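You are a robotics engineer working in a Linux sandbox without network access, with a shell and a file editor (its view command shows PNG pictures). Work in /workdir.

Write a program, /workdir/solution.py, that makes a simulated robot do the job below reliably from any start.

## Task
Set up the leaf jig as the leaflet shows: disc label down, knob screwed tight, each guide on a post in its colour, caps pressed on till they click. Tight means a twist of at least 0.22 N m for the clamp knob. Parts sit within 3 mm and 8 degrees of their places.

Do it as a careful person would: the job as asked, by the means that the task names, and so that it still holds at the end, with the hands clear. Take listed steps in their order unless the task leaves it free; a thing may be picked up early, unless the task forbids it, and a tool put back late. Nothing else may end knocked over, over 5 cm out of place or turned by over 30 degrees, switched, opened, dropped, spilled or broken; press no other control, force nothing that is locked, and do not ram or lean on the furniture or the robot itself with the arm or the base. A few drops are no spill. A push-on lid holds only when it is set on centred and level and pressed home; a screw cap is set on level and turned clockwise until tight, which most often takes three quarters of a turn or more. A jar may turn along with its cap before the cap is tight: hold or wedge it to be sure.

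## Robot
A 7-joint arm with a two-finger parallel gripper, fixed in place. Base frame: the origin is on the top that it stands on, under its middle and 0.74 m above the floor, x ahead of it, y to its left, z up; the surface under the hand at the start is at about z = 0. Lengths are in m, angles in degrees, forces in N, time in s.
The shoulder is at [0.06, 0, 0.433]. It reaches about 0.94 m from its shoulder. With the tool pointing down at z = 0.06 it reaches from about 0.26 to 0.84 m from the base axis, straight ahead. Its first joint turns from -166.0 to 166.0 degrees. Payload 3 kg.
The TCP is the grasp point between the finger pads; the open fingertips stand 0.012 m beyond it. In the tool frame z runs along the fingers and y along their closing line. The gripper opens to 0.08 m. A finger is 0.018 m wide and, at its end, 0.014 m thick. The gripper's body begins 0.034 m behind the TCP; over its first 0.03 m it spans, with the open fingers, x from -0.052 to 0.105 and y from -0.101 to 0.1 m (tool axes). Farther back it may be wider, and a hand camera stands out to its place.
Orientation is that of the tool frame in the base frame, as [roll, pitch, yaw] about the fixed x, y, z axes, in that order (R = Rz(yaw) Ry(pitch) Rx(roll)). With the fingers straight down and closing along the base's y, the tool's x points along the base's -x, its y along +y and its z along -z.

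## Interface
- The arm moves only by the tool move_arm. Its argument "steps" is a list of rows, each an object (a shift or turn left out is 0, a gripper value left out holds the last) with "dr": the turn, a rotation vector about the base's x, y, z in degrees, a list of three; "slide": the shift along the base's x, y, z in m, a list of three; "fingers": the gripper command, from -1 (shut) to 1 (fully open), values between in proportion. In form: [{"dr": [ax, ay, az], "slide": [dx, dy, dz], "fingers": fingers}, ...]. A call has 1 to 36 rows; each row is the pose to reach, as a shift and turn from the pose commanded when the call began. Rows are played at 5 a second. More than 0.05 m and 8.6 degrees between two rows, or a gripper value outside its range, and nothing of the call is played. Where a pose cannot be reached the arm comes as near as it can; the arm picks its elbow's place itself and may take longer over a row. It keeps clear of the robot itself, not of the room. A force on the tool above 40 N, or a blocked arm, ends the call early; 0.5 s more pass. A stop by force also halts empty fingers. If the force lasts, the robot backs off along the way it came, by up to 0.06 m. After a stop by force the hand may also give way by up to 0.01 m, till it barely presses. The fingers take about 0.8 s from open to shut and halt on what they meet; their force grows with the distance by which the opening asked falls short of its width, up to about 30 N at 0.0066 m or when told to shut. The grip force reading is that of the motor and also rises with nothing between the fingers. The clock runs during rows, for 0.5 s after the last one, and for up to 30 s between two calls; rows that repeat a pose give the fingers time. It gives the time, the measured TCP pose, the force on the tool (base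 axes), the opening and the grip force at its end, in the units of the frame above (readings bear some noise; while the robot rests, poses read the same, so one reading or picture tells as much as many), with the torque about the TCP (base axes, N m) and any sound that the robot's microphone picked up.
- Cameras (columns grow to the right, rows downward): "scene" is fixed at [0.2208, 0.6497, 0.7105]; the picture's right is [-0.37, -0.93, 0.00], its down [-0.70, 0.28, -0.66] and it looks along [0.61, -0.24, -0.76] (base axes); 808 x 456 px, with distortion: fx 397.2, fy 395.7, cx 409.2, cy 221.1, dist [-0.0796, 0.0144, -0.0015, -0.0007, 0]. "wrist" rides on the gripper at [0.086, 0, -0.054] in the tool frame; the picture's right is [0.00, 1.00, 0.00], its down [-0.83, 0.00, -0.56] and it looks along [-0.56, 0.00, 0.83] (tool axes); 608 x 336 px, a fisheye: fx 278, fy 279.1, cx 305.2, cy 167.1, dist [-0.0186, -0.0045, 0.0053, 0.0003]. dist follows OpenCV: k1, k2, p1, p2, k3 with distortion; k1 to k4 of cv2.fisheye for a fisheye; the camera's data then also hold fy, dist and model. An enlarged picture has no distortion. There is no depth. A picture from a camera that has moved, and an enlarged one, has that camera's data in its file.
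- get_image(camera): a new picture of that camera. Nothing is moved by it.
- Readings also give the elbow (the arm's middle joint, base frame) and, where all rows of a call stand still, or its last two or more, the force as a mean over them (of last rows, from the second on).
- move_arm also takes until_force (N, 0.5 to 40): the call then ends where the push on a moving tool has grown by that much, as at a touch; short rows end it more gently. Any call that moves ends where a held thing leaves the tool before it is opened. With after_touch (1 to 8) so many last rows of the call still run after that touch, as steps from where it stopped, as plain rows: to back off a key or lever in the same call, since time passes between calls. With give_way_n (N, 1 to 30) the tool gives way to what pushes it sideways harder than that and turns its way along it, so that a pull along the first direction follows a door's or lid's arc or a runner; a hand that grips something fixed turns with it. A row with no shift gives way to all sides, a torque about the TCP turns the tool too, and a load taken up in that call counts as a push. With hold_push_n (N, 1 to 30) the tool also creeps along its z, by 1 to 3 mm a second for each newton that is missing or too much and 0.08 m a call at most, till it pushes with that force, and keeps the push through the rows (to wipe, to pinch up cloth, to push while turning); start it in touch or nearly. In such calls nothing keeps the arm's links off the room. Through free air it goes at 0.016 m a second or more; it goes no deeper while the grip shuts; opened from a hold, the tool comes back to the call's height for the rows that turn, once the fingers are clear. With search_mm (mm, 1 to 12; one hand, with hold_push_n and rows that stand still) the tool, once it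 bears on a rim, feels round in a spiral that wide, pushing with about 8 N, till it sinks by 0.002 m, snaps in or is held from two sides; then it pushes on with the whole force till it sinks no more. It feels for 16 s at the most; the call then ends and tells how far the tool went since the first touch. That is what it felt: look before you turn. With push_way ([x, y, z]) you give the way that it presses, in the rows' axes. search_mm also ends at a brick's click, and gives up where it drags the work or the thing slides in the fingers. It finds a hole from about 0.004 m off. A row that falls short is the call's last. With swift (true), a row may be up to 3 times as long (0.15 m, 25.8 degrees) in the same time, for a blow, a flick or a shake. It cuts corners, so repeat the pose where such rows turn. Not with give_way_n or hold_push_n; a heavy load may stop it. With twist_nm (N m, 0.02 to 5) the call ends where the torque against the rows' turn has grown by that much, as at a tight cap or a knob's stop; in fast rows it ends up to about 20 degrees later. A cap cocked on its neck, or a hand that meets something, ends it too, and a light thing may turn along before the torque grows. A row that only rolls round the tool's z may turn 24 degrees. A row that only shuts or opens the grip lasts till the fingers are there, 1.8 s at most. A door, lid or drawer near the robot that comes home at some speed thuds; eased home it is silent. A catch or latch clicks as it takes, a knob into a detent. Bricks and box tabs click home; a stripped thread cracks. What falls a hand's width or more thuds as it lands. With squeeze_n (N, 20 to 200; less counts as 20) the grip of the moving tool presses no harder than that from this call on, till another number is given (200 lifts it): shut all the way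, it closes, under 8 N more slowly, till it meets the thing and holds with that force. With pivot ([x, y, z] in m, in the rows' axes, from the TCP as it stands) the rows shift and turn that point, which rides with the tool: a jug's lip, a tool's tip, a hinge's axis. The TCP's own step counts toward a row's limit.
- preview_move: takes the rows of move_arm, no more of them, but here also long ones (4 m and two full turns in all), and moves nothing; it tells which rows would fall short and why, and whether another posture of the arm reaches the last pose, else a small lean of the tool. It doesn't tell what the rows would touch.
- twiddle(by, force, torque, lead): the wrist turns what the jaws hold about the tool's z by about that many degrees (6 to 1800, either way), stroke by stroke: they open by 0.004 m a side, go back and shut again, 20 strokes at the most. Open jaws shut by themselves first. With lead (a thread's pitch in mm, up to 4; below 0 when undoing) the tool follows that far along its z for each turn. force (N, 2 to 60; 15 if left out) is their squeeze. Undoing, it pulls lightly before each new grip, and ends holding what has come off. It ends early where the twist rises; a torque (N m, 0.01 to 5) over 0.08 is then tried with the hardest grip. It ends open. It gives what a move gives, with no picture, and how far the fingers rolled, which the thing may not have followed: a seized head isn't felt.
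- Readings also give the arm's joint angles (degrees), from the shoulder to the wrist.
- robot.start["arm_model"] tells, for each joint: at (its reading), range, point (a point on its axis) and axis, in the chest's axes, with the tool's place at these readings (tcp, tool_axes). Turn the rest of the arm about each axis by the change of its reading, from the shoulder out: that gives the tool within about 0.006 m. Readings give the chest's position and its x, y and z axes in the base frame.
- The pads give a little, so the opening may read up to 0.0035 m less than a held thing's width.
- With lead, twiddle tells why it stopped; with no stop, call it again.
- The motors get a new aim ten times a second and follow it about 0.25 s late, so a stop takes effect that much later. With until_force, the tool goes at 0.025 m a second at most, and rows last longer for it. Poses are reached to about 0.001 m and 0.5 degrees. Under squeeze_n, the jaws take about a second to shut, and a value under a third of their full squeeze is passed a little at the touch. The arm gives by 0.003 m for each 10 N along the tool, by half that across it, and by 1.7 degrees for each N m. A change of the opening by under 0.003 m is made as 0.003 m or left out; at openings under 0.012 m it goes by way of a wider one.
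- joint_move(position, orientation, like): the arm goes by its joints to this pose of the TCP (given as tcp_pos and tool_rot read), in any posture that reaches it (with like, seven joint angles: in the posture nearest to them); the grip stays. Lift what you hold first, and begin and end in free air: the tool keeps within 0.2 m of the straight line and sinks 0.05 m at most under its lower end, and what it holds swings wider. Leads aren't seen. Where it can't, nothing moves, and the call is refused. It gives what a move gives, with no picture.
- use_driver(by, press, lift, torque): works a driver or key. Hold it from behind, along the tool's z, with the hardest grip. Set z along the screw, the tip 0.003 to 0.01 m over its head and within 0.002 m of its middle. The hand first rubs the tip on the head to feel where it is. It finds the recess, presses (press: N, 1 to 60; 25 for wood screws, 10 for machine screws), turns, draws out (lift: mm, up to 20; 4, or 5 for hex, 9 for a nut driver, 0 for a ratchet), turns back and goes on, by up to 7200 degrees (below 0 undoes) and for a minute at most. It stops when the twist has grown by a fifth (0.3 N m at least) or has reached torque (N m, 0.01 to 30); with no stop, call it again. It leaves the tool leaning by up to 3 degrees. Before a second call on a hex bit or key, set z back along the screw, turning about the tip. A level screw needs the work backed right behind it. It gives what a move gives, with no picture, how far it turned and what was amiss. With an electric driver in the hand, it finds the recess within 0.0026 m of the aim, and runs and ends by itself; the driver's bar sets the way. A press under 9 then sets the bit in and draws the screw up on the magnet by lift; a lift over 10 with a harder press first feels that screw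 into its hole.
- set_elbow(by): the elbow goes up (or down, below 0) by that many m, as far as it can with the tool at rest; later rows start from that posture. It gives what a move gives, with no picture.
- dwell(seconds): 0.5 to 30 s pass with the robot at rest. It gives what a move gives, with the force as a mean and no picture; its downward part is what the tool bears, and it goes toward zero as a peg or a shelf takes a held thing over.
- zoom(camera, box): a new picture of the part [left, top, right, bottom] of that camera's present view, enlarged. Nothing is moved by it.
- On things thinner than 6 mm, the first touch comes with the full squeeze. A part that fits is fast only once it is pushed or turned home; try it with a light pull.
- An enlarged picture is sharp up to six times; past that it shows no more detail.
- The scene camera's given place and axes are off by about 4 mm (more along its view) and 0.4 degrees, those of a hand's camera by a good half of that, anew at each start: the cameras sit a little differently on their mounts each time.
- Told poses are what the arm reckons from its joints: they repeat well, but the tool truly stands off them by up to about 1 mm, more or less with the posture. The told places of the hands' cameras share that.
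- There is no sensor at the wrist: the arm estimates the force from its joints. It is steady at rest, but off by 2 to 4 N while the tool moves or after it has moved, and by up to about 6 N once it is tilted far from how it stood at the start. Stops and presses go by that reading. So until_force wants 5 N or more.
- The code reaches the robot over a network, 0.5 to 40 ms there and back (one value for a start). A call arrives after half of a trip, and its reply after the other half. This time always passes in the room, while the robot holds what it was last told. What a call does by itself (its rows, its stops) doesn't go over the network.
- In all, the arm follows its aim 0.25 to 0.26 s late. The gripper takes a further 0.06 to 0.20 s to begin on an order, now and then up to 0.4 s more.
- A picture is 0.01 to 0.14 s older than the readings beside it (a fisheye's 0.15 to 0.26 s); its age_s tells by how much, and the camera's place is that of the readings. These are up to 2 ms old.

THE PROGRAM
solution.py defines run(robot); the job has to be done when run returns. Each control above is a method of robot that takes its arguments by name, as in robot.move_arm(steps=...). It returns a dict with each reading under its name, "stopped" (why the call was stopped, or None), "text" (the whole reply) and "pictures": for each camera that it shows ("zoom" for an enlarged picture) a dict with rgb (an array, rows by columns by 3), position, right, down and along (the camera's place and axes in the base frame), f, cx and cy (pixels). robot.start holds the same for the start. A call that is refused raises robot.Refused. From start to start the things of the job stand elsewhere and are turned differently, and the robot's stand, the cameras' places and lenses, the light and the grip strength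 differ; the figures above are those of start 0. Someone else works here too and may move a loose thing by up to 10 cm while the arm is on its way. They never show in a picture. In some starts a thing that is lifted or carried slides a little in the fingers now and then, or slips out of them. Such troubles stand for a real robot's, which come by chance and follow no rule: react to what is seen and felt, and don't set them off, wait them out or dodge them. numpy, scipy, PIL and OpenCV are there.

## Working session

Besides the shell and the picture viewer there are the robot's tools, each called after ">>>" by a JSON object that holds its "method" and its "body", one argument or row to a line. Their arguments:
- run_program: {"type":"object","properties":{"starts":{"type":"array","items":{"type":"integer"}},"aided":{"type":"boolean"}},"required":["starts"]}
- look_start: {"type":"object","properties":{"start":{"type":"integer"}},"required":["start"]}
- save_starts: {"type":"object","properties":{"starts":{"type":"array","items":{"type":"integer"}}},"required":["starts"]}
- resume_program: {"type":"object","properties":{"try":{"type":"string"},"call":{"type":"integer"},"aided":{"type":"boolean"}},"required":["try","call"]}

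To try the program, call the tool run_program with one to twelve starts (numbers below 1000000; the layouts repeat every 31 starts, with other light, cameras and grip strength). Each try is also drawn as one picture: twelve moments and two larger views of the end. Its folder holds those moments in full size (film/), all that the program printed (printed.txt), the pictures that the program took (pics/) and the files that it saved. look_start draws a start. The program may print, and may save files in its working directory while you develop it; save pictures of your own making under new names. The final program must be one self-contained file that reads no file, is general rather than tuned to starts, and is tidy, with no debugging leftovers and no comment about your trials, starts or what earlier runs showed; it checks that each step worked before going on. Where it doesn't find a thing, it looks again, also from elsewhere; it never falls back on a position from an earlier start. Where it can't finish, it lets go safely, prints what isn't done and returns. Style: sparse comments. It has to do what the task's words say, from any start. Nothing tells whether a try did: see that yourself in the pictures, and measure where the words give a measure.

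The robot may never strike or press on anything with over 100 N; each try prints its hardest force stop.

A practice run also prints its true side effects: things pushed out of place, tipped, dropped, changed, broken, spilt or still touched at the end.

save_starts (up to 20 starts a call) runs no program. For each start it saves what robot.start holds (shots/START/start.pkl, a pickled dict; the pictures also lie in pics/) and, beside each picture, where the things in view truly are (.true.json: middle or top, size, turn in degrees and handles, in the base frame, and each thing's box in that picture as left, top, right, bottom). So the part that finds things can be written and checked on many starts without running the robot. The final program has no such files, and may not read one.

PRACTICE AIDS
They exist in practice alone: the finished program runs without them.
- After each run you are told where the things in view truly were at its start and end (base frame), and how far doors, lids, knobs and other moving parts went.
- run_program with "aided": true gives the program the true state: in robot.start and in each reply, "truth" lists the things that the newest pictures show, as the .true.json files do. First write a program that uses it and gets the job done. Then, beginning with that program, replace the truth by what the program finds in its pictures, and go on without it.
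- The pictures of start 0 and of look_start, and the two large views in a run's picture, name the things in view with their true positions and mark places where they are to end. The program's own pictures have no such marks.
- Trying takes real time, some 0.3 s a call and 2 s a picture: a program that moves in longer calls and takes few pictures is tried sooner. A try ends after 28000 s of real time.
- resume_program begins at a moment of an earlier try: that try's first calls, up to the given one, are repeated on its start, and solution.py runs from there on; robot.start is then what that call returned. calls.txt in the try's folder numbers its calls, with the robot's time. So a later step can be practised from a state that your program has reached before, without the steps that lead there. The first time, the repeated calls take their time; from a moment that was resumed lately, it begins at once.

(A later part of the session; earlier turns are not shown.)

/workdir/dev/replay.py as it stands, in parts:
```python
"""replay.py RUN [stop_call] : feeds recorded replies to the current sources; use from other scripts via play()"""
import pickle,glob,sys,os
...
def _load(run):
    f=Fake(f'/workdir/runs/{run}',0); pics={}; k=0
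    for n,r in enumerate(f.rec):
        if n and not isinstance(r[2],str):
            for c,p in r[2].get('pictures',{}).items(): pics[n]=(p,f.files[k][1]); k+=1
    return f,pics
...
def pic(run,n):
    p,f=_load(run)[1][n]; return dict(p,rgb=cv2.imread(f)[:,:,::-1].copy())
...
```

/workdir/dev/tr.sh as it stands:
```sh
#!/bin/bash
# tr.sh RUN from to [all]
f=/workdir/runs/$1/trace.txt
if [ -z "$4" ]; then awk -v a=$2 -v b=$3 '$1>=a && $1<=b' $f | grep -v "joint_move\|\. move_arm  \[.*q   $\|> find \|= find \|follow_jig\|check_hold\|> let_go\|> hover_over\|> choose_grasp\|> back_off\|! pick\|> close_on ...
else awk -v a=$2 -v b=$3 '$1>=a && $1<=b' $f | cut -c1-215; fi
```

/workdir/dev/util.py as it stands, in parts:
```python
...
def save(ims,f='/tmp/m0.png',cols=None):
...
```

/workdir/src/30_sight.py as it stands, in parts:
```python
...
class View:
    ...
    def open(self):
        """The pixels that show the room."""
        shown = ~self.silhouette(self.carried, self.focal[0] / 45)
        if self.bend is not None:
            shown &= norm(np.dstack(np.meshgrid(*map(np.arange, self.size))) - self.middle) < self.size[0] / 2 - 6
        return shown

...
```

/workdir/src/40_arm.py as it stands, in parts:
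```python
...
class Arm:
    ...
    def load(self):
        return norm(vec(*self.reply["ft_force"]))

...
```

>>> {"method": "run_program", "body": {
  "starts": [60,46,101,102,103,104,105,106,107,109,110,111],
  "aided": true
}}

```text
start 60: the program ran to its end; ended at 1071 s after 669 calls; force stops 0; side effects: none; picture: runs/020_start60/film.png
truly, at the start (base frame, m): leaf jig base middle [0.196, 0.477, 0.029], turned -9.0 degrees; recordable disc middle [0.336, 0.685, 0.071], turned 90.0 degrees; red arc guide middle [0.216, 0.777, 0.019], turned -69.0 degrees; blue arc guide middle [0.225, 0.636, 0.019], turned 32.0 degrees; red arc guide middle [0.225, 0.318, 0.019], turned -49.0 degrees; blue arc guide middle [0.232, 0.207, 0.019], turned -180.0 degrees; black post cap middle [0.302, 0.613, 0.019], turned 100.0 degrees; black post cap middle [0.308, 0.722, 0.019], turned 73.0 degrees; black post cap middle [0.378, 0.268, 0.007], turned 103.0 degrees; black post cap middle [0.285, 0.173, 0.019], turned 154.0 degrees; clamp knob middle [0.426, 0.085, 0.017], turned 116.0 degrees; jig knob board middle [0.275, 0.255, 0.006], turned -90.0 degrees; jig disc board middle [0.275, 0.685, 0.016], turned -90.0 degrees; leaf jig leaflet middle [0.529, 0.56, 0.133], turned -103.0 degrees
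truly, at the end (base frame, m): leaf jig base middle [0.196, 0.477, 0.029], turned -9.0 degrees; recordable disc middle [0.196, 0.477, 0.037], turned 80.0 degrees; red arc guide middle [0.242, 0.51, 0.044], turned 36.0 degrees; blue arc guide middle [0.231, 0.428, 0.044], turned -56.0 degrees; red arc guide middle [0.15, 0.443, 0.044], turned -144.0 degrees; blue arc guide middle [0.16, 0.526, 0.044], turned 126.0 degrees; black post cap middle [0.258, 0.522, 0.058], turned -51.0 degrees; black post cap middle [0.133, 0.432, 0.058], turned 96.0 degrees; black post cap middle [0.151, 0.539, 0.058], turned 103.0 degrees; black post cap middle [0.241, 0.414, 0.058], turned 136.0 degrees; clamp knob middle [0.196, 0.477, 0.054], turned -5.0 degrees; jig disc board middle [0.275, 0.685, 0.016], turned -90.0 degrees; jig knob board middle [0.275, 0.255, 0.006], turned -90.0 degrees; leaf jig leaflet middle [0.529, 0.56, 0.133], turned -103.0 degrees
Trying again: the cap is no longer where it was
The leaf jig is set up.
calls 669 wall 1107 cpu 80

start 46: the program ran to its end; ended at 1108 s after 716 calls; force stops 0; side effects: none; picture: runs/020_start46/film.png
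truly, at the start (base frame, m): leaf jig base middle [0.314, 0.35, 0.029], turned -89.0 degrees; recordable disc middle [0.335, 0.586, 0.071], turned 91.0 degrees; red arc guide middle [0.233, 0.706, 0.014], turned 43.0 degrees; blue arc guide middle [0.232, 0.536, 0.019], turned -179.0 degrees; red arc guide middle [0.235, 0.203, 0.019], turned -180.0 degrees; blue arc guide middle [0.232, 0.107, 0.019], turned -180.0 degrees; black post cap middle [0.293, 0.488, 0.019], turned -159.0 degrees; black post cap middle [0.335, 0.183, 0.019], turned -104.0 degrees; black post cap middle [0.375, 0.232, 0.007], turned 55.0 degrees; clamp knob middle [0.359, 0.069, 0.029], turned 63.0 degrees; leaf jig leaflet middle [0.523, 0.329, 0.133], turned -84.0 degrees; jig knob board middle [0.275, 0.155, 0.006], turned -90.0 degrees; orange club t-shirt middle [0.339, -0.136, 0.039], its own corners (two of the hem, then the upper outer ends) [[0.242, -0.152, 0.006], [0.331, -0.169, 0.006], [0.412, -0.2, 0.005], [0.303, -0.055, 0.005]], the middle of its top edge [0.438, -0.099, 0.015], 21% lying open; shirt basket middle [0.34, -0.14, 0.033], turned -90.0 degrees
truly, at the end (base frame, m): leaf jig base middle [0.314, 0.35, 0.029], turned -89.0 degrees; recordable disc middle [0.314, 0.35, 0.037], turned 80.0 degrees; red arc guide middle [0.354, 0.31, 0.044], turned -44.0 degrees; blue arc guide middle [0.272, 0.307, 0.044], turned -134.0 degrees; red arc guide middle [0.273, 0.389, 0.044], turned 136.0 degrees; blue arc guide middle [0.355, 0.393, 0.044], turned 45.0 degrees; black post cap middle [0.367, 0.405, 0.058], turned 49.0 degrees; black post cap middle [0.369, 0.296, 0.058], turned -44.0 degrees; black post cap middle [0.26, 0.294, 0.058], turned -173.0 degrees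; black post cap middle [0.259, 0.403, 0.058], turned 23.0 degrees; clamp knob middle [0.314, 0.35, 0.054], turned 110.0 degrees; leaf jig leaflet middle [0.523, 0.329, 0.133], turned -84.0 degrees; jig knob board middle [0.275, 0.155, 0.006], turned -90.0 degrees; jig disc board middle [0.274, 0.585, 0.016], turned -89.0 degrees; shirt basket middle [0.34, -0.14, 0.033], turned -90.0 degrees
The leaf jig is set up.
calls 716 wall 1150 cpu 87

start 101: the program ran to its end; ended at 966 s after 616 calls; force stops 0; side effects: none; picture: runs/020_start101/film.png
truly, at the start (base frame, m): leaf jig base middle [0.52, 0.145, 0.029], turned -135.0 degrees; recordable disc middle [0.72, 0.234, 0.071], turned 42.0 degrees; red arc guide middle [0.704, 0.371, 0.019], turned 46.0 degrees; blue arc guide middle [0.605, 0.334, 0.019], turned -21.0 degrees; red arc guide middle [0.378, 0.048, 0.019], turned 136.0 degrees; blue arc guide middle [0.309, -0.019, 0.019], turned 136.0 degrees; black post cap middle [0.725, 0.279, 0.019], turned 117.0 degrees; black post cap middle [0.676, 0.231, 0.019], turned 137.0 degrees; black post cap middle [0.459, -0.022, 0.019], turned -2.0 degrees; black post cap middle [0.521, -0.004, 0.007], turned -158.0 degrees; clamp knob middle [0.376, -0.104, 0.029], turned 57.0 degrees; leaf jig leaflet middle [0.663, -0.045, 0.133], turned -136.0 degrees; jig knob board middle [0.373, -0.014, 0.006], turned -134.0 degrees; orange club t-shirt middle [0.214, -0.265, 0.039], its own corners (two of the hem, then the upper outer ends) [[0.135, -0.208, 0.006], [0.186, -0.283, 0.006], [0.221, -0.362, 0.005], [0.246, -0.182, 0.005]], the middle of its top edge [0.31, -0.309, 0.015], 21% lying open; shirt basket middle [0.212,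 -0.269, 0.033], turned -135.0 degrees
truly, at the end (base frame, m): leaf jig base middle [0.52, 0.145, 0.029], turned -135.0 degrees; recordable disc middle [0.52, 0.144, 0.037], turned 44.0 degrees; red arc guide middle [0.52, 0.202, 0.044], turned 90.0 degrees; blue arc guide middle [0.46, 0.144, 0.044], turned 180.0 degrees; red arc guide middle [0.52, 0.088, 0.044], turned -91.0 degrees; blue arc guide middle [0.58, 0.145, 0.044], turned -1.0 degrees; black post cap middle [0.597, 0.144, 0.058], turned 151.0 degrees; black post cap middle [0.52, 0.222, 0.058], turned 131.0 degrees; black post cap middle [0.443, 0.145, 0.058], turned 20.0 degrees; black post cap middle [0.519, 0.068, 0.058], turned -177.0 degrees; clamp knob middle [0.52, 0.145, 0.054], turned 83.0 degrees; jig disc board middle [0.679, 0.279, 0.016], turned -138.0 degrees; leaf jig leaflet middle [0.663, -0.045, 0.133], turned -136.0 degrees; jig knob board middle [0.373, -0.014, 0.006], turned -134.0 degrees
Trying again: the red guide is no longer where it was
The leaf jig is set up.
calls 616 wall 1054 cpu 74

start 102: the program ran to its end; ended at 907 s after 552 calls; force stops 0; side effects: none; picture: runs/020_start102/film.png
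truly, at the start (base frame, m): leaf jig base middle [0.52, 0.145, 0.029], turned -135.0 degrees; recordable disc middle [0.729, 0.243, 0.071], turned 52.0 degrees; red arc guide middle [0.682, 0.392, 0.019], turned -122.0 degrees; blue arc guide middle [0.618, 0.27, 0.019], turned 142.0 degrees; red arc guide middle [0.381, 0.048, 0.019], turned 135.0 degrees; blue arc guide middle [0.31, -0.018, 0.019], turned 135.0 degrees; black post cap middle [0.589, 0.331, 0.007], turned -93.0 degrees; black post cap middle [0.703, 0.303, 0.019], turned 91.0 degrees; black post cap middle [0.521, 0.005, 0.007], turned 136.0 degrees; black post cap middle [0.458, 0.004, 0.019], turned 23.0 degrees; clamp knob middle [0.42, -0.091, 0.029], turned -45.0 degrees; jig disc board middle [0.681, 0.281, 0.016], turned -128.0 degrees; jig knob board middle [0.375, -0.014, 0.006], turned -135.0 degrees; leaf jig leaflet middle [0.662, -0.088, 0.133], turned -136.0 degrees
truly, at the end (base frame, m): leaf jig base middle [0.519, 0.145, 0.029], turned -135.0 degrees; recordable disc middle [0.52, 0.145, 0.037], turned 45.0 degrees; red arc guide middle [0.521, 0.088, 0.044], turned -94.0 degrees; blue arc guide middle [0.46, 0.145, 0.044], turned 179.0 degrees; red arc guide middle [0.52, 0.202, 0.044], turned 90.0 degrees; blue arc guide middle [0.58, 0.145, 0.044], turned 0.0 degrees; black post cap middle [0.52, 0.222, 0.058], turned -19.0 degrees; black post cap middle [0.596, 0.145, 0.058], turned 137.0 degrees; black post cap middle [0.442, 0.145, 0.058], turned 152.0 degrees; black post cap middle [0.519, 0.068, 0.058], turned 32.0 degrees; clamp knob middle [0.519, 0.145, 0.054], turned -21.0 degrees; jig disc board middle [0.681, 0.281, 0.016], turned -128.0 degrees; jig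 knob board middle [0.375, -0.014, 0.006], turned -135.0 degrees; leaf jig leaflet middle [0.662, -0.088, 0.133], turned -136.0 degrees
The leaf jig is set up.
calls 552 wall 967 cpu 62

start 103: the program ran to its end; ended at 1338 s after 921 calls; force stops 1, the hardest at 40 N; side effects: none; picture: runs/020_start103/film.png
truly, at the start (base frame, m): leaf jig base middle [0.265, 0.47, 0.029], turned -90.0 degrees; recordable disc middle [0.341, 0.671, 0.071], turned 89.0 degrees; red arc guide middle [0.198, 0.749, 0.019], turned 124.0 degrees; blue arc guide middle [0.236, 0.625, 0.019], turned 179.0 degrees; red arc guide middle [0.235, 0.303, 0.019], turned -180.0 degrees; blue arc guide middle [0.232, 0.207, 0.019], turned -180.0 degrees; black post cap middle [0.306, 0.657, 0.019], turned 19.0 degrees; black post cap middle [0.304, 0.616, 0.019], turned 175.0 degrees; black post cap middle [0.375, 0.404, 0.007], turned -137.0 degrees; black post cap middle [0.376, 0.209, 0.007], turned -77.0 degrees; clamp knob middle [0.399, 0.266, 0.017], turned -92.0 degrees
truly, at the end (base frame, m): leaf jig base middle [0.265, 0.468, 0.029], turned -90.0 degrees; recordable disc middle [0.265, 0.468, 0.037], turned 89.0 degrees; red arc guide middle [0.225, 0.508, 0.044], turned 134.0 degrees; blue arc guide middle [0.308, 0.51, 0.044], turned 44.0 degrees; red arc guide middle [0.305, 0.428, 0.044], turned -45.0 degrees; blue arc guide middle [0.223, 0.424, 0.044], turned -140.0 degrees; black post cap middle [0.319, 0.413, 0.058], turned 8.0 degrees; black post cap middle [0.32, 0.522, 0.058], turned 61.0 degrees; black post cap middle [0.211, 0.522, 0.058], turned 144.0 degrees; black post cap middle [0.21, 0.413, 0.058], turned -41.0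 degrees; clamp knob middle [0.265, 0.468, 0.054], turned 25.0 degrees; jig disc board middle [0.279, 0.672, 0.016], turned -91.0 degrees; jig knob board middle [0.275, 0.255, 0.006], turned -90.0 degrees; leaf jig leaflet middle [0.521, 0.527, 0.133], turned -90.0 degrees
Trying again: the arm didn't get there (stopped in row 6: the held thing left the tool; the commanded pose is now the measured one)
Trying again: the arm didn't get there (stopped in row 6: the held thing left the tool; the commanded pose is now the measured one)
Trying again: the cap has turned in the fingers
Trying again: the cap is no longer where it was
The leaf jig is set up.
calls 921 wall 1397 cpu 115

start 104: the program ran to its end; ended at 23 s after 26 calls; force stops 0; side effects: none; picture: runs/020_start104/film.png
truly, at the start (base frame, m): leaf jig base middle [0.265, 0.52, 0.029], turned -90.0 degrees; recordable disc middle [0.336, 0.735, 0.071], turned 90.0 degrees; red arc guide middle [0.18, 0.79, 0.017], turned 103.0 degrees; blue arc guide middle [0.17, 0.67, 0.015], turned 78.0 degrees; red arc guide middle [0.204, 0.393, 0.019], turned -78.0 degrees; blue arc guide middle [0.232, 0.257, 0.019], turned -180.0 degrees; black post cap middle [0.257, 0.734, 0.019], turned 20.0 degrees; black post cap middle [0.283, 0.684, 0.019], turned -58.0 degrees; black post cap middle [0.302, 0.402, 0.019], turned -6.0 degrees; black post cap middle [0.263, 0.187, 0.007], turned -17.0 degrees; clamp knob middle [0.34, 0.28, 0.029], turned 92.0 degrees
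truly, at the end (base frame, m): leaf jig base middle [0.265, 0.52, 0.029], turned -90.0 degrees; recordable disc middle [0.336, 0.735, 0.071], turned 90.0 degrees; red arc guide middle [0.18, 0.79, 0.017], turned 103.0 degrees; blue arc guide middle [0.17, 0.67, 0.015], turned 78.0 degrees; red arc guide middle [0.204, 0.393, 0.019], turned -78.0 degrees; blue arc guide middle [0.232, 0.257, 0.019], turned -180.0 degrees; black post cap middle [0.257, 0.734, 0.019], turned 20.0 degrees; black post cap middle [0.283, 0.684, 0.019], turned -58.0 degrees; black post cap middle [0.302, 0.402, 0.019], turned -6.0 degrees; black post cap middle [0.263, 0.187, 0.007], turned -17.0 degrees; clamp knob middle [0.34, 0.28, 0.029], turned 92.0 degrees
Trying again: it found no way there; nothing moved
Trying again: it found no way there; nothing moved
Trying again: it found no way there; nothing moved
Trying again: it found no way there; nothing moved
Trying again: it found no way there; nothing moved
Trying again: it found no way there; nothing moved
Trying again: it found no way there; nothing moved
Trying again: it found no way there; nothing moved
Trying again: it found no way there; nothing moved
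Trying again: it found no way there; nothing moved
Trying again: it found no way there; nothing moved
Trying again: it found no way there; nothing moved
Trying again: it found no way there; nothing moved
^^^^^^
SystemError: dev abort

calls 26 wall 36 cpu 9

start 105: the program ran to its end; ended at 1310 s after 848 calls; force stops 0; side effects: none; picture: runs/020_start105/film.png
truly, at the start (base frame, m): leaf jig base middle [0.555, 0.18, 0.029], turned -135.0 degrees; recordable disc middle [0.758, 0.281, 0.071], turned 45.0 degrees; red arc guide middle [0.712, 0.447, 0.019], turned 28.0 degrees; blue arc guide middle [0.59, 0.333, 0.018], turned -153.0 degrees; red arc guide middle [0.416, 0.083, 0.019], turned 135.0 degrees; blue arc guide middle [0.346, 0.018, 0.019], turned 135.0 degrees; black post cap middle [0.719, 0.296, 0.019], turned 79.0 degrees; black post cap middle [0.44, -0.023, 0.019], turned -132.0 degrees; black post cap middle [0.468, 0.149, 0.007], turned -143.0 degrees; clamp knob middle [0.319, -0.087, 0.017], turned -46.0 degrees
truly, at the end (base frame, m): leaf jig base middle [0.555, 0.18, 0.029], turned -135.0 degrees; recordable disc middle [0.555, 0.18, 0.037], turned 45.0 degrees; red arc guide middle [0.555, 0.124, 0.044], turned -90.0 degrees; blue arc guide middle [0.614, 0.18, 0.044], turned 1.0 degrees; red arc guide middle [0.555, 0.237, 0.044], turned 91.0 degrees; blue arc guide middle [0.495, 0.18, 0.044], turned 180.0 degrees; black post cap middle [0.767, 0.437, 0.007], turned 55.0 degrees; clamp knob middle [0.555, 0.18, 0.054], turned -134.0 degrees; jig disc board middle [0.714, 0.325, 0.016], turned -135.0 degrees; flasher keel board middle [0.76, 0.357, -0.258], turned -135.0 degrees; mug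 middle [1.11, 0.375, 0.048], turned 85.0 degrees; leaf jig leaflet middle [0.76, 0.045, 0.133], turned -128.0 degrees
Trying again: the cap is no longer where it was
Trying again: the cap is no longer where it was
Trying again: the cap is no longer where it was
Trying again: the cap is no longer where it was
Trying again: the cap is no longer where it was
Trying again: the cap is no longer where it was
Trying again: the cap is no longer where it was
Trying again: the cap is no longer where it was
Trying again: the cap is no longer where it was
Trying again: the cap is no longer where it was
Trying again: the cap is no longer where it was
Trying again: the cap is no longer where it was
Trying again: the cap is no longer where it was
^^^^^^
SystemError: dev abort

calls 848 wall 1225 cpu 132

start 106: the program ran to its end; ended at 1260 s after 799 calls; force stops 0; side effects: none; picture: runs/020_start106/film.png
truly, at the start (base frame, m): leaf jig base middle [0.265, 0.42, 0.029], turned -90.0 degrees; recordable disc middle [0.335, 0.633, 0.071], turned 93.0 degrees; red arc guide middle [0.232, 0.676, 0.019], turned -177.0 degrees; blue arc guide middle [0.176, 0.571, 0.016], turned 166.0 degrees; red arc guide middle [0.222, 0.281, 0.019], turned -136.0 degrees; blue arc guide middle [0.232, 0.157, 0.019], turned -180.0 degrees; black post cap middle [0.171, 0.68, 0.007], turned 126.0 degrees; black post cap middle [0.295, 0.673, 0.019], turned -6.0 degrees; black post cap middle [0.305, 0.306, 0.019], turned -156.0 degrees; black post cap middle [0.325, 0.069, 0.007], turned -24.0 degrees; clamp knob middle [0.401, 0.108, 0.018], turned 89.0 degrees; jig knob board middle [0.275, 0.205, 0.006], turned -90.0 degrees; jig disc board middle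 [0.274, 0.63, 0.016], turned -87.0 degrees; leaf jig leaflet middle [0.512, 0.448, 0.133], turned -91.0 degrees
truly, at the end (base frame, m): leaf jig base middle [0.266, 0.417, 0.029], turned -91.0 degrees; recordable disc middle [0.267, 0.417, 0.037], turned 88.0 degrees; red arc guide middle [0.227, 0.458, 0.044], turned 133.0 degrees; blue arc guide middle [0.223, 0.376, 0.044], turned -136.0 degrees; red arc guide middle [0.305, 0.377, 0.044], turned -46.0 degrees; blue arc guide middle [0.31, 0.458, 0.044], turned 44.0 degrees; black post cap middle [0.322, 0.471, 0.058], turned 145.0 degrees; black post cap middle [0.213, 0.473, 0.058], turned -34.0 degrees; black post cap middle [0.319, 0.362, 0.058], turned -132.0 degrees; black post cap middle [0.211, 0.364, 0.058], turned -13.0 degrees; clamp knob middle [0.266, 0.417, 0.054], turned 149.0 degrees; jig knob board middle [0.275, 0.205, 0.006], turned -90.0 degrees; jig disc board middle [0.274, 0.63, 0.016], turned -87.0 degrees; leaf jig leaflet middle [0.512, 0.448, 0.133], turned -91.0 degrees
Trying again: the cap is no longer where it was
The leaf jig is set up.
calls 799 wall 1279 cpu 94

start 107: the program ran to its end; ended at 1160 s after 763 calls; force stops 0; side effects: none; picture: runs/020_start107/film.png
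truly, at the start (base frame, m): leaf jig base middle [0.51, 0.162, 0.029], turned 124.0 degrees; recordable disc middle [0.722, 0.246, 0.071], turned 45.0 degrees; red arc guide middle [0.732, 0.451, 0.007], turned -178.0 degrees; blue arc guide middle [0.608, 0.283, 0.019], turned -137.0 degrees; red arc guide middle [0.39, 0.044, 0.019], turned 136.0 degrees; blue arc guide middle [0.321, -0.023, 0.019], turned 136.0 degrees; black post cap middle [0.649, 0.351, 0.019], turned -11.0 degrees; black post cap middle [0.697, 0.259, 0.019], turned 57.0 degrees; black post cap middle [0.275, -0.133, 0.009], turned 171.0 degrees; black post cap middle [0.379, -0.103, 0.019], turned -107.0 degrees; clamp knob middle [0.502, -0.015, 0.029], turned 22.0 degrees; orange club t-shirt middle [0.214, -0.265, 0.039], its own corners (two of the hem, then the upper outer ends) [[0.135, -0.208, 0.006], [0.186, -0.283, 0.006], [0.221, -0.362, 0.005], [0.246, -0.182, 0.005]], the middle of its top edge [0.31, -0.309, 0.015], 21% lying open; jig knob board middle [0.385, -0.018, 0.006], turned -134.0 degrees; shirt basket middle [0.212, -0.269, 0.033], turned -135.0 degrees; leaf jig leaflet middle [0.703, -0.057, 0.133], turned -139.0 degrees
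truly, at the end (base frame, m): leaf jig base middle [0.509, 0.162, 0.029], turned 124.0 degrees; recordable disc middle [0.51, 0.162, 0.037], turned 35.0 degrees; red arc guide middle [0.566, 0.151, 0.044], turned -11.0 degrees; blue arc guide middle [0.499, 0.103, 0.044], turned -103.0 degrees; red arc guide middle [0.454, 0.173, 0.044], turned 169.0 degrees; blue arc guide middle [0.521, 0.221, 0.044], turned 79.0 degrees; black post cap middle [0.585, 0.147, 0.058], turned -5.0 degrees; black post cap middle [0.524, 0.237, 0.058], turned 144.0 degrees; black post cap middle [0.434, 0.176, 0.058], turned 128.0 degrees; black post cap middle [0.495, 0.086, 0.058], turned -96.0 degrees; clamp knob middle [0.509, 0.162, 0.054], turned 27.0 degrees; jig knob board middle [0.385, -0.018, 0.006], turned -134.0 degrees; leaf jig leaflet middle [0.703, -0.057, 0.133], turned -139.0 degrees; jig disc board middle [0.679, 0.29, 0.016], turned -135.0 degrees
Trying again: the red guide has turned in the fingers
Trying again: the cap is no longer where it was
The leaf jig is set up.
calls 763 wall 1181 cpu 92

start 109: the program ran to its end; ended at 1066 s after 686 calls; force stops 0; side effects: none; picture: runs/020_start109/film.png
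truly, at the start (base frame, m): leaf jig base middle [0.265, 0.37, 0.029], turned -90.0 degrees; recordable disc middle [0.342, 0.584, 0.071], turned 88.0 degrees; red arc guide middle [0.227, 0.726, 0.007], turned -150.0 degrees; blue arc guide middle [0.166, 0.536, 0.013], turned -34.0 degrees; red arc guide middle [0.232, 0.222, 0.019], turned 88.0 degrees; blue arc guide middle [0.232, 0.107, 0.019], turned -180.0 degrees; black post cap middle [0.317, 0.624, 0.019], turned -106.0 degrees; black post cap middle [0.262, 0.536, 0.019], turned 99.0 degrees; black post cap middle [0.378, 0.083, 0.007], turned 80.0 degrees; black post cap middle [0.359, 0.199, 0.019], turned 3.0 degrees; clamp knob middle [0.405, 0.009, 0.018], turned 179.0 degrees; leaf jig leaflet middle [0.542, 0.341, 0.133], turned -85.0 degrees; jig disc board middle [0.28, 0.585, 0.016], turned -92.0 degrees; jig knob board middle [0.275, 0.155, 0.006], turned -90.0 degrees
truly, at the end (base frame, m): leaf jig base middle [0.265, 0.369, 0.029], turned -90.0 degrees; recordable disc middle [0.265, 0.369, 0.037], turned 89.0 degrees; red arc guide middle [0.225, 0.41, 0.044], turned 135.0 degrees; blue arc guide middle [0.307, 0.412, 0.044], turned 45.0 degrees; red arc guide middle [0.305, 0.329, 0.044], turned -45.0 degrees; blue arc guide middle [0.223, 0.327, 0.044], turned -135.0 degrees; black post cap middle [0.211, 0.315, 0.058], turned -84.0 degrees; black post cap middle [0.211, 0.424, 0.058], turned 115.0 degrees; black post cap middle [0.32, 0.315, 0.058], turned -166.0 degrees; black post cap middle [0.319, 0.424, 0.058], turned 69.0 degrees; clamp knob middle [0.265, 0.369, 0.054], turned 86.0 degrees; jig knob board middle [0.275, 0.155, 0.006], turned -90.0 degrees; jig disc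 board middle [0.28, 0.585, 0.016], turned -92.0 degrees; leaf jig leaflet middle [0.542, 0.341, 0.133], turned -85.0 degrees
Trying again: there is no clear way
Trying again: the red guide is no longer where it was
The leaf jig is set up.
calls 686 wall 1081 cpu 84

start 110: the program ran to its end; ended at 1043 s after 679 calls; force stops 1, the hardest at 40 N; side effects: none; picture: runs/020_start110/film.png
truly, at the start (base frame, m): leaf jig base middle [0.52, 0.145, 0.029], turned -135.0 degrees; recordable disc middle [0.716, 0.236, 0.071], turned 40.0 degrees; red arc guide middle [0.712, 0.404, 0.019], turned 176.0 degrees; blue arc guide middle [0.564, 0.292, 0.019], turned -125.0 degrees; red arc guide middle [0.382, 0.088, 0.019], turned 103.0 degrees; blue arc guide middle [0.31, -0.018, 0.019], turned 135.0 degrees; black post cap middle [0.78, 0.294, 0.019], turned 34.0 degrees; black post cap middle [0.671, 0.252, 0.019], turned -173.0 degrees; black post cap middle [0.477, 0.001, 0.019], turned 20.0 degrees; black post cap middle [0.339, -0.09, 0.019], turned 123.0 degrees; clamp knob middle [0.444, -0.117, 0.017], turned -137.0 degrees; jig disc board middle [0.676, 0.283, 0.016], turned -140.0 degrees; jig knob board middle [0.375, -0.014, 0.006], turned -135.0 degrees; leaf jig leaflet middle [0.644, -0.091, 0.133], turned -136.0 degrees
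truly, at the end (base frame, m): leaf jig base middle [0.519, 0.145, 0.029], turned -135.0 degrees; recordable disc middle [0.519, 0.144, 0.037], turned 46.0 degrees; red arc guide middle [0.519, 0.088, 0.044], turned -90.0 degrees; blue arc guide middle [0.459, 0.145, 0.044], turned -180.0 degrees; red arc guide middle [0.52, 0.202, 0.044], turned 90.0 degrees; blue arc guide middle [0.579, 0.145, 0.044], turned -1.0 degrees; black post cap middle [0.596, 0.144, 0.058], turned -19.0 degrees; black post cap middle [0.519, 0.068, 0.058], turned -35.0 degrees; black post cap middle [0.442, 0.145, 0.058], turned 80.0 degrees; black post cap middle [0.52, 0.222, 0.058], turned 166.0 degrees; clamp knob middle [0.519, 0.145, 0.054], turned 69.0 degrees; jig knob board middle [0.375, -0.014, 0.006], turned -135.0 degrees; leaf jig leaflet middle [0.644, -0.091, 0.133], turned -136.0 degrees; jig disc board middle [0.676, 0.283, 0.016], turned -140.0 degrees
Trying again: the cap has turned in the fingers
The leaf jig is set up.
calls 679 wall 1103 cpu 81

start 111: the program ran to its end; ended at 1020 s after 625 calls; force stops 0; side effects: none; picture: runs/020_start111/film.png
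truly, at the start (base frame, m): leaf jig base middle [0.265, 0.42, 0.029], turned -90.0 degrees; recordable disc middle [0.336, 0.635, 0.071], turned 90.0 degrees; red arc guide middle [0.194, 0.713, 0.019], turned -24.0 degrees; blue arc guide middle [0.251, 0.583, 0.019], turned -11.0 degrees; red arc guide middle [0.192, 0.285, 0.019], turned -106.0 degrees; blue arc guide middle [0.232, 0.157, 0.019], turned -180.0 degrees; black post cap middle [0.3, 0.715, 0.019], turned -90.0 degrees; black post cap middle [0.299, 0.655, 0.019], turned 91.0 degrees; black post cap middle [0.289, 0.091, 0.007], turned 7.0 degrees; black post cap middle [0.358, 0.087, 0.007], turned 85.0 degrees; clamp knob middle [0.321, 0.17, 0.029], turned 0.0 degrees; leaf jig leaflet middle [0.486, 0.371, 0.133], turned -93.0 degrees; jig knob board middle [0.275, 0.205, 0.006], turned -90.0 degrees; jig disc board middle [0.275, 0.635, 0.016], turned -90.0 degrees
truly, at the end (base frame, m): leaf jig base middle [0.265, 0.42, 0.029], turned -90.0 degrees; recordable disc middle [0.265, 0.42, 0.037], turned 89.0 degrees; red arc guide middle [0.224, 0.46, 0.044], turned 135.0 degrees; blue arc guide middle [0.307, 0.462, 0.044], turned 45.0 degrees; red arc guide middle [0.305, 0.38, 0.044], turned -46.0 degrees; blue arc guide middle [0.223, 0.377, 0.044], turned -135.0 degrees; black post cap middle [0.211, 0.365, 0.058], turned -177.0 degrees; black post cap middle [0.319, 0.474, 0.058], turned -121.0 degrees; black post cap middle [0.319, 0.365, 0.058], turned 180.0 degrees; clamp knob middle [0.265, 0.42, 0.054], turned 17.0 degrees; leaf jig leaflet middle [0.486, 0.371, 0.133], turned -93.0 degrees; jig knob board middle [0.275, 0.205, 0.006], turned -90.0 degrees; jig disc board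 middle [0.275, 0.635, 0.016], turned -90.0 degrees; orange club t-shirt middle [0.339, -0.086, 0.039], its own corners (two of the hem, then the upper outer ends) [[0.242, -0.101, 0.006], [0.332, -0.119, 0.006], [0.412, -0.15, 0.005], [0.303, -0.005, 0.005]], the middle of its top edge [0.438, -0.049, 0.015], 21% lying open; shirt basket middle [0.34, -0.09, 0.033], turned -90.0 degrees
Trying again: the red guide is no longer where it was
The leaf jig is set up.
calls 625 wall 1073 cpu 72
```

```bash
cd /workdir/dev && ./tr.sh 020_start104 0 6 all | cut -c1-200; python3 - <<'E'
import pickle,numpy as np
r=pickle.load(open('../runs/020_start104/replies.pkl','rb'))
print(r[0]['joint angles'],r[0]['tcp_pos'],r[0]['tool_rot'])
for x in r[1:4]: print(x[0],{k:np.round(v,3).tolist() for k,v in x[1].items() if k!='steps'}, x[2] if isinstance(x[2],str) else x[2]['joint angles'])
r=pickle.load(open('../runs/019_start49/replies.pkl','rb'))
for n,x in enumerate(r[1:],1):
    if isinstance(x[2],str): print(n,{k:np.round(v,3).tolist() for k,v in x[1].items()}, [(y[2]['joint angles'],y[2]['tcp_pos']) for y in r[n-3:n] if 'joint angles' in y[2]][-1])
E
echo; n=$(grep "no longer" ../runs/020_start105/trace.txt | head -1 | awk '{print $1}'); ./tr.sh 020_start105 $((n-12)) $((n+28)) | cut -c1-200; echo; grep "passed its limit" -B7 ../runs/020_start103/trace.txt ../runs/020_start110/trace.txt -h | cut -c1-200; tail -22 ../runs/020_start111/trace.txt | grep -v joint_move | cut -c1-150
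```

```text
   0 > get_bearings
   0  > survey
   1   . move_arm  [-93.  322.5 340.2] F [ 0.7  1.4 -1.2] w 0.0799 0.0 q   
   2   REFUSED joint_move it found no way there; nothing moved
   2  ! survey Refused('it found no way there; nothing moved')
   2 ! get_bearings Refused('it found no way there; nothing moved')
   2 > back_off
   3 > get_bearings
   3  > survey
   4   REFUSED joint_move it found no way there; nothing moved
   4  ! survey Refused('it found no way there; nothing moved')
   4 ! get_bearings Refused('it found no way there; nothing moved')
   4 > back_off
   5 > get_bearings
   5  > survey
   6   REFUSED joint_move it found no way there; nothing moved
   6  ! survey Refused('it found no way there; nothing moved')
   6 ! get_bearings Refused('it found no way there; nothing moved')
   6 > back_off
[47.4, -48.0, 76.5, 158.2, 60.4, 56.2, 73.1] [-0.0935, 0.3226, 0.2716] [180.0, 0.0, -179.9]
move_arm {} [51.7, -55.7, 64.2, 155.6, 52.9, 68.6, 75.2]
joint_move {'position': [0.265, 0.379, 0.407], 'orientation': [-179.664, 0.659, -156.217], 'like': [14.56, -26.517, 44.783, 141.867, 20.773, 58.967, 21.464]} it found no way there; nothing moved
dwell {'seconds': 0.5} [51.7, -55.7, 64.2, 155.6, 52.9, 68.6, 75.2]
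533 {'position': [0.238, 0.088, 0.145], 'orientation': [-179.99, -0.353, 99.64], 'like': [36.199, 7.852, 13.677, 171.571, 110.183, -1.68, 19.935]} ([25.1, 8.0, 7.9, 170.9, 54.5, 0.2, 58.7], [0.3227, 0.0925, 0.1449])

 507   = examine [[V,V,V],[781.7 424.7  17. ]] 1.7s
 507   = recognise Fit(<[782.3 424.5  -0.6] tilt 0.4@-141 x@-103.1> s=0.74 sup=212) 1.6s
 507     truth black post cap [ 0.2 -0.5 -0.4] 0
 507  > plan cap <[782.3 424.5  -0.6] tilt 0.4@-141 x@-103.1> [V,V,V]
 507   = plan_grasps [69] 1.8s
 507  = plan [Grasp(<[782.1 424.4  16.8] tilt 142.5@47 x@47.0> open 32 inhand <[-10.4   0.   14. ] tilt 142.9@0 x@144.1> cost 8.20),[  13.   85.   27.   56.  -27.   10. -194.]] 2.1s
 512  . move_arm {'until_force': 12} [782.1 424.3  62. ] F [-1.1 -1.1 -0.2] w 0.0324 0.1 q   
 514    fit Fit(<[781.1 423.   -0.6] tilt 0.3@-111 x@-103.5> s=0.43 sup=-46) moved [-1.1 -1.6 -0. ] [ 0.   0.2 -0.5]
 516 > pick cap
 516   = best_lead [782.3 424.5  17. ] 0.0s
 516   > examine cap [782.3 424.5  17. ]
 532   = examine [[V,V,V],[781.7 424.7  17. ]] 1.8s
 532   = recognise Fit(<[782.3 424.6  -0.7] tilt 1.0@36 x@-81.3> s=0.67 sup=144) 1.8s
 532     truth black post cap [ 0.4 -0.3 -0.5] 0
 532  > plan cap <[782.3 424.6  -0.7] tilt 1.0@36 x@-81.3> [V,V,V]
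 532   = plan_grasps [72] 1.8s
 532  = plan [Grasp(<[783.2 425.4  16.7] tilt 150.0@39 x@38.7> open 26 inhand <[-9.7 -0.  14.4] tilt 149.0@-0 x@116.3> cost 10.26),[  24.   81.   10.   53.   -8.   17. -189.]] 2.0s
 537  . move_arm {'until_force': 12} [782.9 425.2  62. ] F [-1.8 -0.6 -0.5] w 0.0264 0.0 q   
 539    fit Fit(<[782.2 424.2  -0.7] tilt 0.9@39 x@-80.4> s=0.41 sup=-45) moved [-0.  -0.4 -0. ] [-0.  -0.1  0.8]
 541 > pick cap
 541   = best_lead [782.3 424.6  17. ] 0.0s
 541   > examine cap [782.3 424.6  17. ]

 283   . move_arm  [266.2 469.6  73.2] F [-1.2 -2.5  1.8] w 0.0456 0.1 q   
 284   . twiddle {'by': 720, 'lead': 1, 'torque': 0.3} [265.4 469.8  71.7] F [ 1.1 -1.1 -0.7] w 0.0536 0.0 q   {'fingers rolled': 720.0}
 285   . move_arm  [265.5 469.8  71.6] F [ 1.1 -1.2 -0.6] w 0.0456 0.0 q   
 286   . move_arm  [265.8 469.7  71.6] F [ 1.9 -1.2  0.3] w 0.0456 0.0 q   
 287   . twiddle {'by': 720, 'lead': 1, 'torque': 0.3} [265.5 469.7  70.4] F [-0.1 -0.4  0.4] w 0.0536 0.0 q   {'fingers rolled': 720.0}
 288   . move_arm  [265.5 469.6  70.4] F [ 0.  -0.4  0.4] w 0.0456 0.1 q   
 289   . move_arm  [265.5 470.6  71.4] F [ 0.2 -2.1  0.5] w 0.0456 0.1 q   
 290   . twiddle {'by': 720, 'lead': 1, 'torque': 0.3} [266.  468.4  71.3] F [ 1.9 -3.9  3.4] w 0.0344 19.9 q  the force on the tool passed its limit at 40 N (the readings are from after the stop); th
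--
 521      fit Fit(<[593.9 145.8  77.4] tilt 32.1@172 x@-42.1> s=0.36 sup=-52) moved [-4.6  0.7  0.3] [-1.3 -7.3  1.9]
 521   = check_hold 0.0018 0.3s
 521     held <[ 1.5  0.2 13.6] tilt 174.3@-175 x@31.9>
 521      fit Fit(<[518.6 145.3   0. ] tilt 0.0@24 x@90.2> s=0.96 sup=100) moved [ 0.3 -0.2  0. ] [ 0. -0. -0.]
 521   = follow_jig 0.0004 0.1s
 521  = hover_over [cap on blue post 2,<[595.6 145.6  64.9] tilt 174.3@167 x@-8.1>] 0.6s
 522  . move_arm  [595.5 145.3  76.9] F [2.6 1.4 0.6] w 0.0167 38.7 q   
 523  . move_arm {'until_force': 7} [595.3 145.3  73.7] F [2.9 1.6 0.7] w 0.0167 38.9 q  stopped in row 3: the force on the tool passed its limit at 40 N (the readings are from after the stop); the c 
 613      fit Fit(<[318.7 364.8  83.9] tilt 0.3@36 x@-45.9> s=0.95 sup=93) moved [ 0.1  0.  -0.1] [-0.2  0.2 -0.9]
 613   = check_hold 0.0001 0.0s
 613     held <[ 0.1 -0.1 15.2] tilt 178.4@161 x@-119.2>
 613      fit Fit(<[264.6 419.6   0. ] tilt 0.0@166 x@135.1> s=0.96 sup=34) moved [-0.   0.2  0. ] [-0.  -0.   0.1]
 613   = follow_jig 0.0002 0.1s
 613  = hover_over [cap on red post 2,<[318.9 365.   66.4] tilt 178.4@35 x@-164.1>] 0.7s
 614  . move_arm  [318.8 365.1  78.3] F [ 1.7 -0.6  1.7] w 0.0169 23.3 q   
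 615  . move_arm {'until_force': 7} [318.8 365.1  67.5] F [ 0.7 -1.9  3.5] w 0.0169 23.0 q  stopped in row 5: the force on the tool changed by as much
 616  . move_arm {'hold_push_n': 25, 'search_mm': 3} [319.2 364.8  66.1] F [ 0.9 -0.5 -0.8] w 0.0166 23.2 q  stopped in row 3: it sank and bears again
 616  > let_go
 617   . move_arm  [319.3 364.7  66.5] F [-0.1 -0.7  1. ] w 0.0301 0.0 q   
 618  . move_arm  [319.1 364.9 116.8] F [ 0.2 -1.5  2.3] w 0.0301 0.1 q   
 618 > finish
 618  > height_over cap on red post 2
 625      fit Fit(<[264.5 420.    0. ] tilt 0.0@161 x@135.1> s=0.92 sup=192) moved [-0.1  0.4  0. ] [-0.  0. -0.]
 625   = follow_jig 0.0004 0.1s
 625     fit Fit(<[319.3 365.4  50.2] tilt 0.9@73 x@135.3> s=1.00 sup=334) moved [ 0.2 -0.1 -1. ] [-0.9  0.3  0.2]
 625     fit Fit(<[319.3 365.4  50.4] tilt 0.9@75 x@133.1> s=1.00 sup=333) moved [ 0.2 -0.1 -5.8] [-0.9  0.2 -1.9]
 625  = height_over -0.0010 0.4s
```

```bash
cd /workdir/dev && ./tr.sh 020_start110 500 545 | cut -c1-190 | grep -v "fit Fit" ; ./tr.sh 020_start103 272 304 | cut -c1-250 | tail -22; cat > a.py <<'E'
exec(open('replay.py').read())
ims=[]
for run,ns in (('020_start105',(497,502,507,514)),('020_start110',(515,521)),('020_start111',(621,625))):
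    f,pics=_load(run)
    for n in ns:
        n=min((k for k in pics if pics[k][0].get('model')!='fisheye'),key=lambda k:abs(k-n)); im=pic(run,n)['rgb']; im=cv2.resize(np.clip(im*1.4,0,255).astype(np.uint8),(400,400*im.shape[0]//im.shape[1]),interpolation=cv2.INTER_AREA); cv2.putText(im,str(n),(3,14),0,.5,(255,255,0)); ims.append(im)
save(ims,cols=4)
E
python3 a.py
```

```text
 504   = examine [[V,V,V],[431.6 326.3  17. ]] 1.7s
 504   = recognise Fit(<[431.4 326.8   0.4] tilt 0.3@50 x@-12.6> s=1.00 sup=471) 1.0s
 504     truth black post cap [-0.6 -0.2  0.7] 0
 504  > plan cap <[431.4 326.8   0.4] tilt 0.3@50 x@-12.6> [V,V,V]
 504   = plan_grasps [426] 2.4s
 504  = plan [Grasp(<[431.5 326.9  14.7] tilt 179.7@-130 x@17.4> open 32 inhand <[ 0.   0.  14.2] tilt 180.0@35 x@30.0> cost 0.00),[  41.   38.   -0.  132.   -0.   10. -156.]] 2.6s
 507  . move_arm {'until_force': 12} [431.6 326.6  59.7] F [1.3 0.1 0.8] w 0.0305 0.0 q   
 512   . move_arm {'until_force': 7} [432.1 327.4  14.7] F [0.5 0.6 1.5] w 0.0305 0.1 q   
 516    held <[-0.2  0.  14.3] tilt 180.0@-31 x@30.4>
 516 > lower [cap on red post 1,cap on blue post 1,cap on red post 2,cap on blue post 2]
 519   . move_arm {'until_force': 12} [595.8 145.5  98.8] F [ 2.1  0.2 -0.2] w 0.0167 39.3 q   
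 521     held <[ 1.5  0.2 13.6] tilt 174.3@-175 x@31.9>
 521  = hover_over [cap on blue post 2,<[595.6 145.6  64.9] tilt 174.3@167 x@-8.1>] 0.6s
 523  . move_arm {'until_force': 7} [595.3 145.3  73.7] F [2.9 1.6 0.7] w 0.0167 38.9 q  stopped in row 3: the force on the tool passed its limit at 40 N (the readings are from after the sto
 524  . move_arm {'hold_push_n': 25, 'search_mm': 3} [597.2 145.1  65.3] F [-0.2  2.6  2.1] w 0.0167 39.2 q  stopped in row 3: it sank and bears again, or is held from two sides; the command
 526 > finish
 526  > height_over cap on blue post 2
 533  = height_over -0.0004 0.5s
 533 > pick cap
 533   = best_lead [476.3   2.4  17. ] 0.0s
 533   > examine cap [476.3   2.4  17. ]
 273   . move_arm {'until_force': 12} [265.9 470.4 107.2] F [-0.1 -3.8  0. ] w 0.0347 20.4 q   
 275      fit Fit(<[265.8 470.1  77.4] tilt 0.1@137 x@94.7> s=0.97 sup=168) moved [0.2 0.1 0. ] [ 0.  -0.1 -0.2]
 275     held <[ 0.4  0.  29.6] tilt 178.4@-179 x@-70.1>
 275      fit Fit(<[266.1 470.1   0.9] tilt 0.0@-114 x@134.9> s=0.95 sup=125) moved [ 0.2 -0.3 -0. ] [-0. -0. -0.]
 275  = hover_over [knob screwed tight,<[266.4 470.2  67.8] tilt 178.4@-157 x@24.8>] 0.2s
 277  . move_arm {'until_force': 7} [266.5 470.4  74.4] F [ 0.4 -1.7  1.3] w 0.0347 19.9 q  stopped in row 6: the force on the tool changed by as much as was asked; the commanded pose now lies on the ro 
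 278  > tighten
 281   . twiddle {'by': 720, 'lead': 1, 'torque': 0.3} [265.3 470.   73.6] F [-1.3 -1.   1.4] w 0.0536 0.0 q   {'fingers rolled': 720.0}
 284   . twiddle {'by': 720, 'lead': 1, 'torque': 0.3} [265.4 469.8  71.7] F [ 1.1 -1.1 -0.7] w 0.0536 0.0 q   {'fingers rolled': 720.0}
 287   . twiddle {'by': 720, 'lead': 1, 'torque': 0.3} [265.5 469.7  70.4] F [-0.1 -0.4  0.4] w 0.0536 0.0 q   {'fingers rolled': 720.0}
 290   . twiddle {'by': 720, 'lead': 1, 'torque': 0.3} [266.  468.4  71.3] F [ 1.9 -3.9  3.4] w 0.0344 19.9 q  the force on the tool passed its limit at 40 N (the readings are from after the stop); the commanded pos
 293   . twiddle {'by': 720, 'lead': 1, 'torque': 0.3} [267.1 468.2  70.6] F [-0.5 -2.3 -0.1] w 0.0533 0.1 q  the twist at the wrist rose to the torque asked for {'fingers rolled': 2.0}
 295 > finish
 295  > height_over knob screwed tight
 302      fit Fit(<[265.5 468.1   0.9] tilt 0.0@-114 x@134.8> s=0.95 sup=311) moved [-0.5 -2.   0. ] [ 0.  -0.  -0.1]
 302     fit Fit(<[265.1 468.1  38.7] tilt 0.8@-31 x@137.4> s=0.83 sup=241) moved [-0.4  0.   0.5] [0.4 0.6 2.6]
 302     fit Fit(<[265.1 468.1  38.8] tilt 0.8@-28 x@137.3> s=0.83 sup=244) moved [-0.4  0.  -4.4] [0.4 0.7 2.5]
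 302     fit Fit(<[265.1 468.1  38.9] tilt 0.8@-26 x@137.2> s=0.83 sup=250) moved [-0.4 -0.  -9.2] [0.4 0.7 2.4]
 302  = height_over 0.0008 0.7s
 302 > pick red guide
 302   = best_lead [203.9 744.3  17. ] 0.0s
 302   > examine red guide [203.9 744.3  17. ]
```

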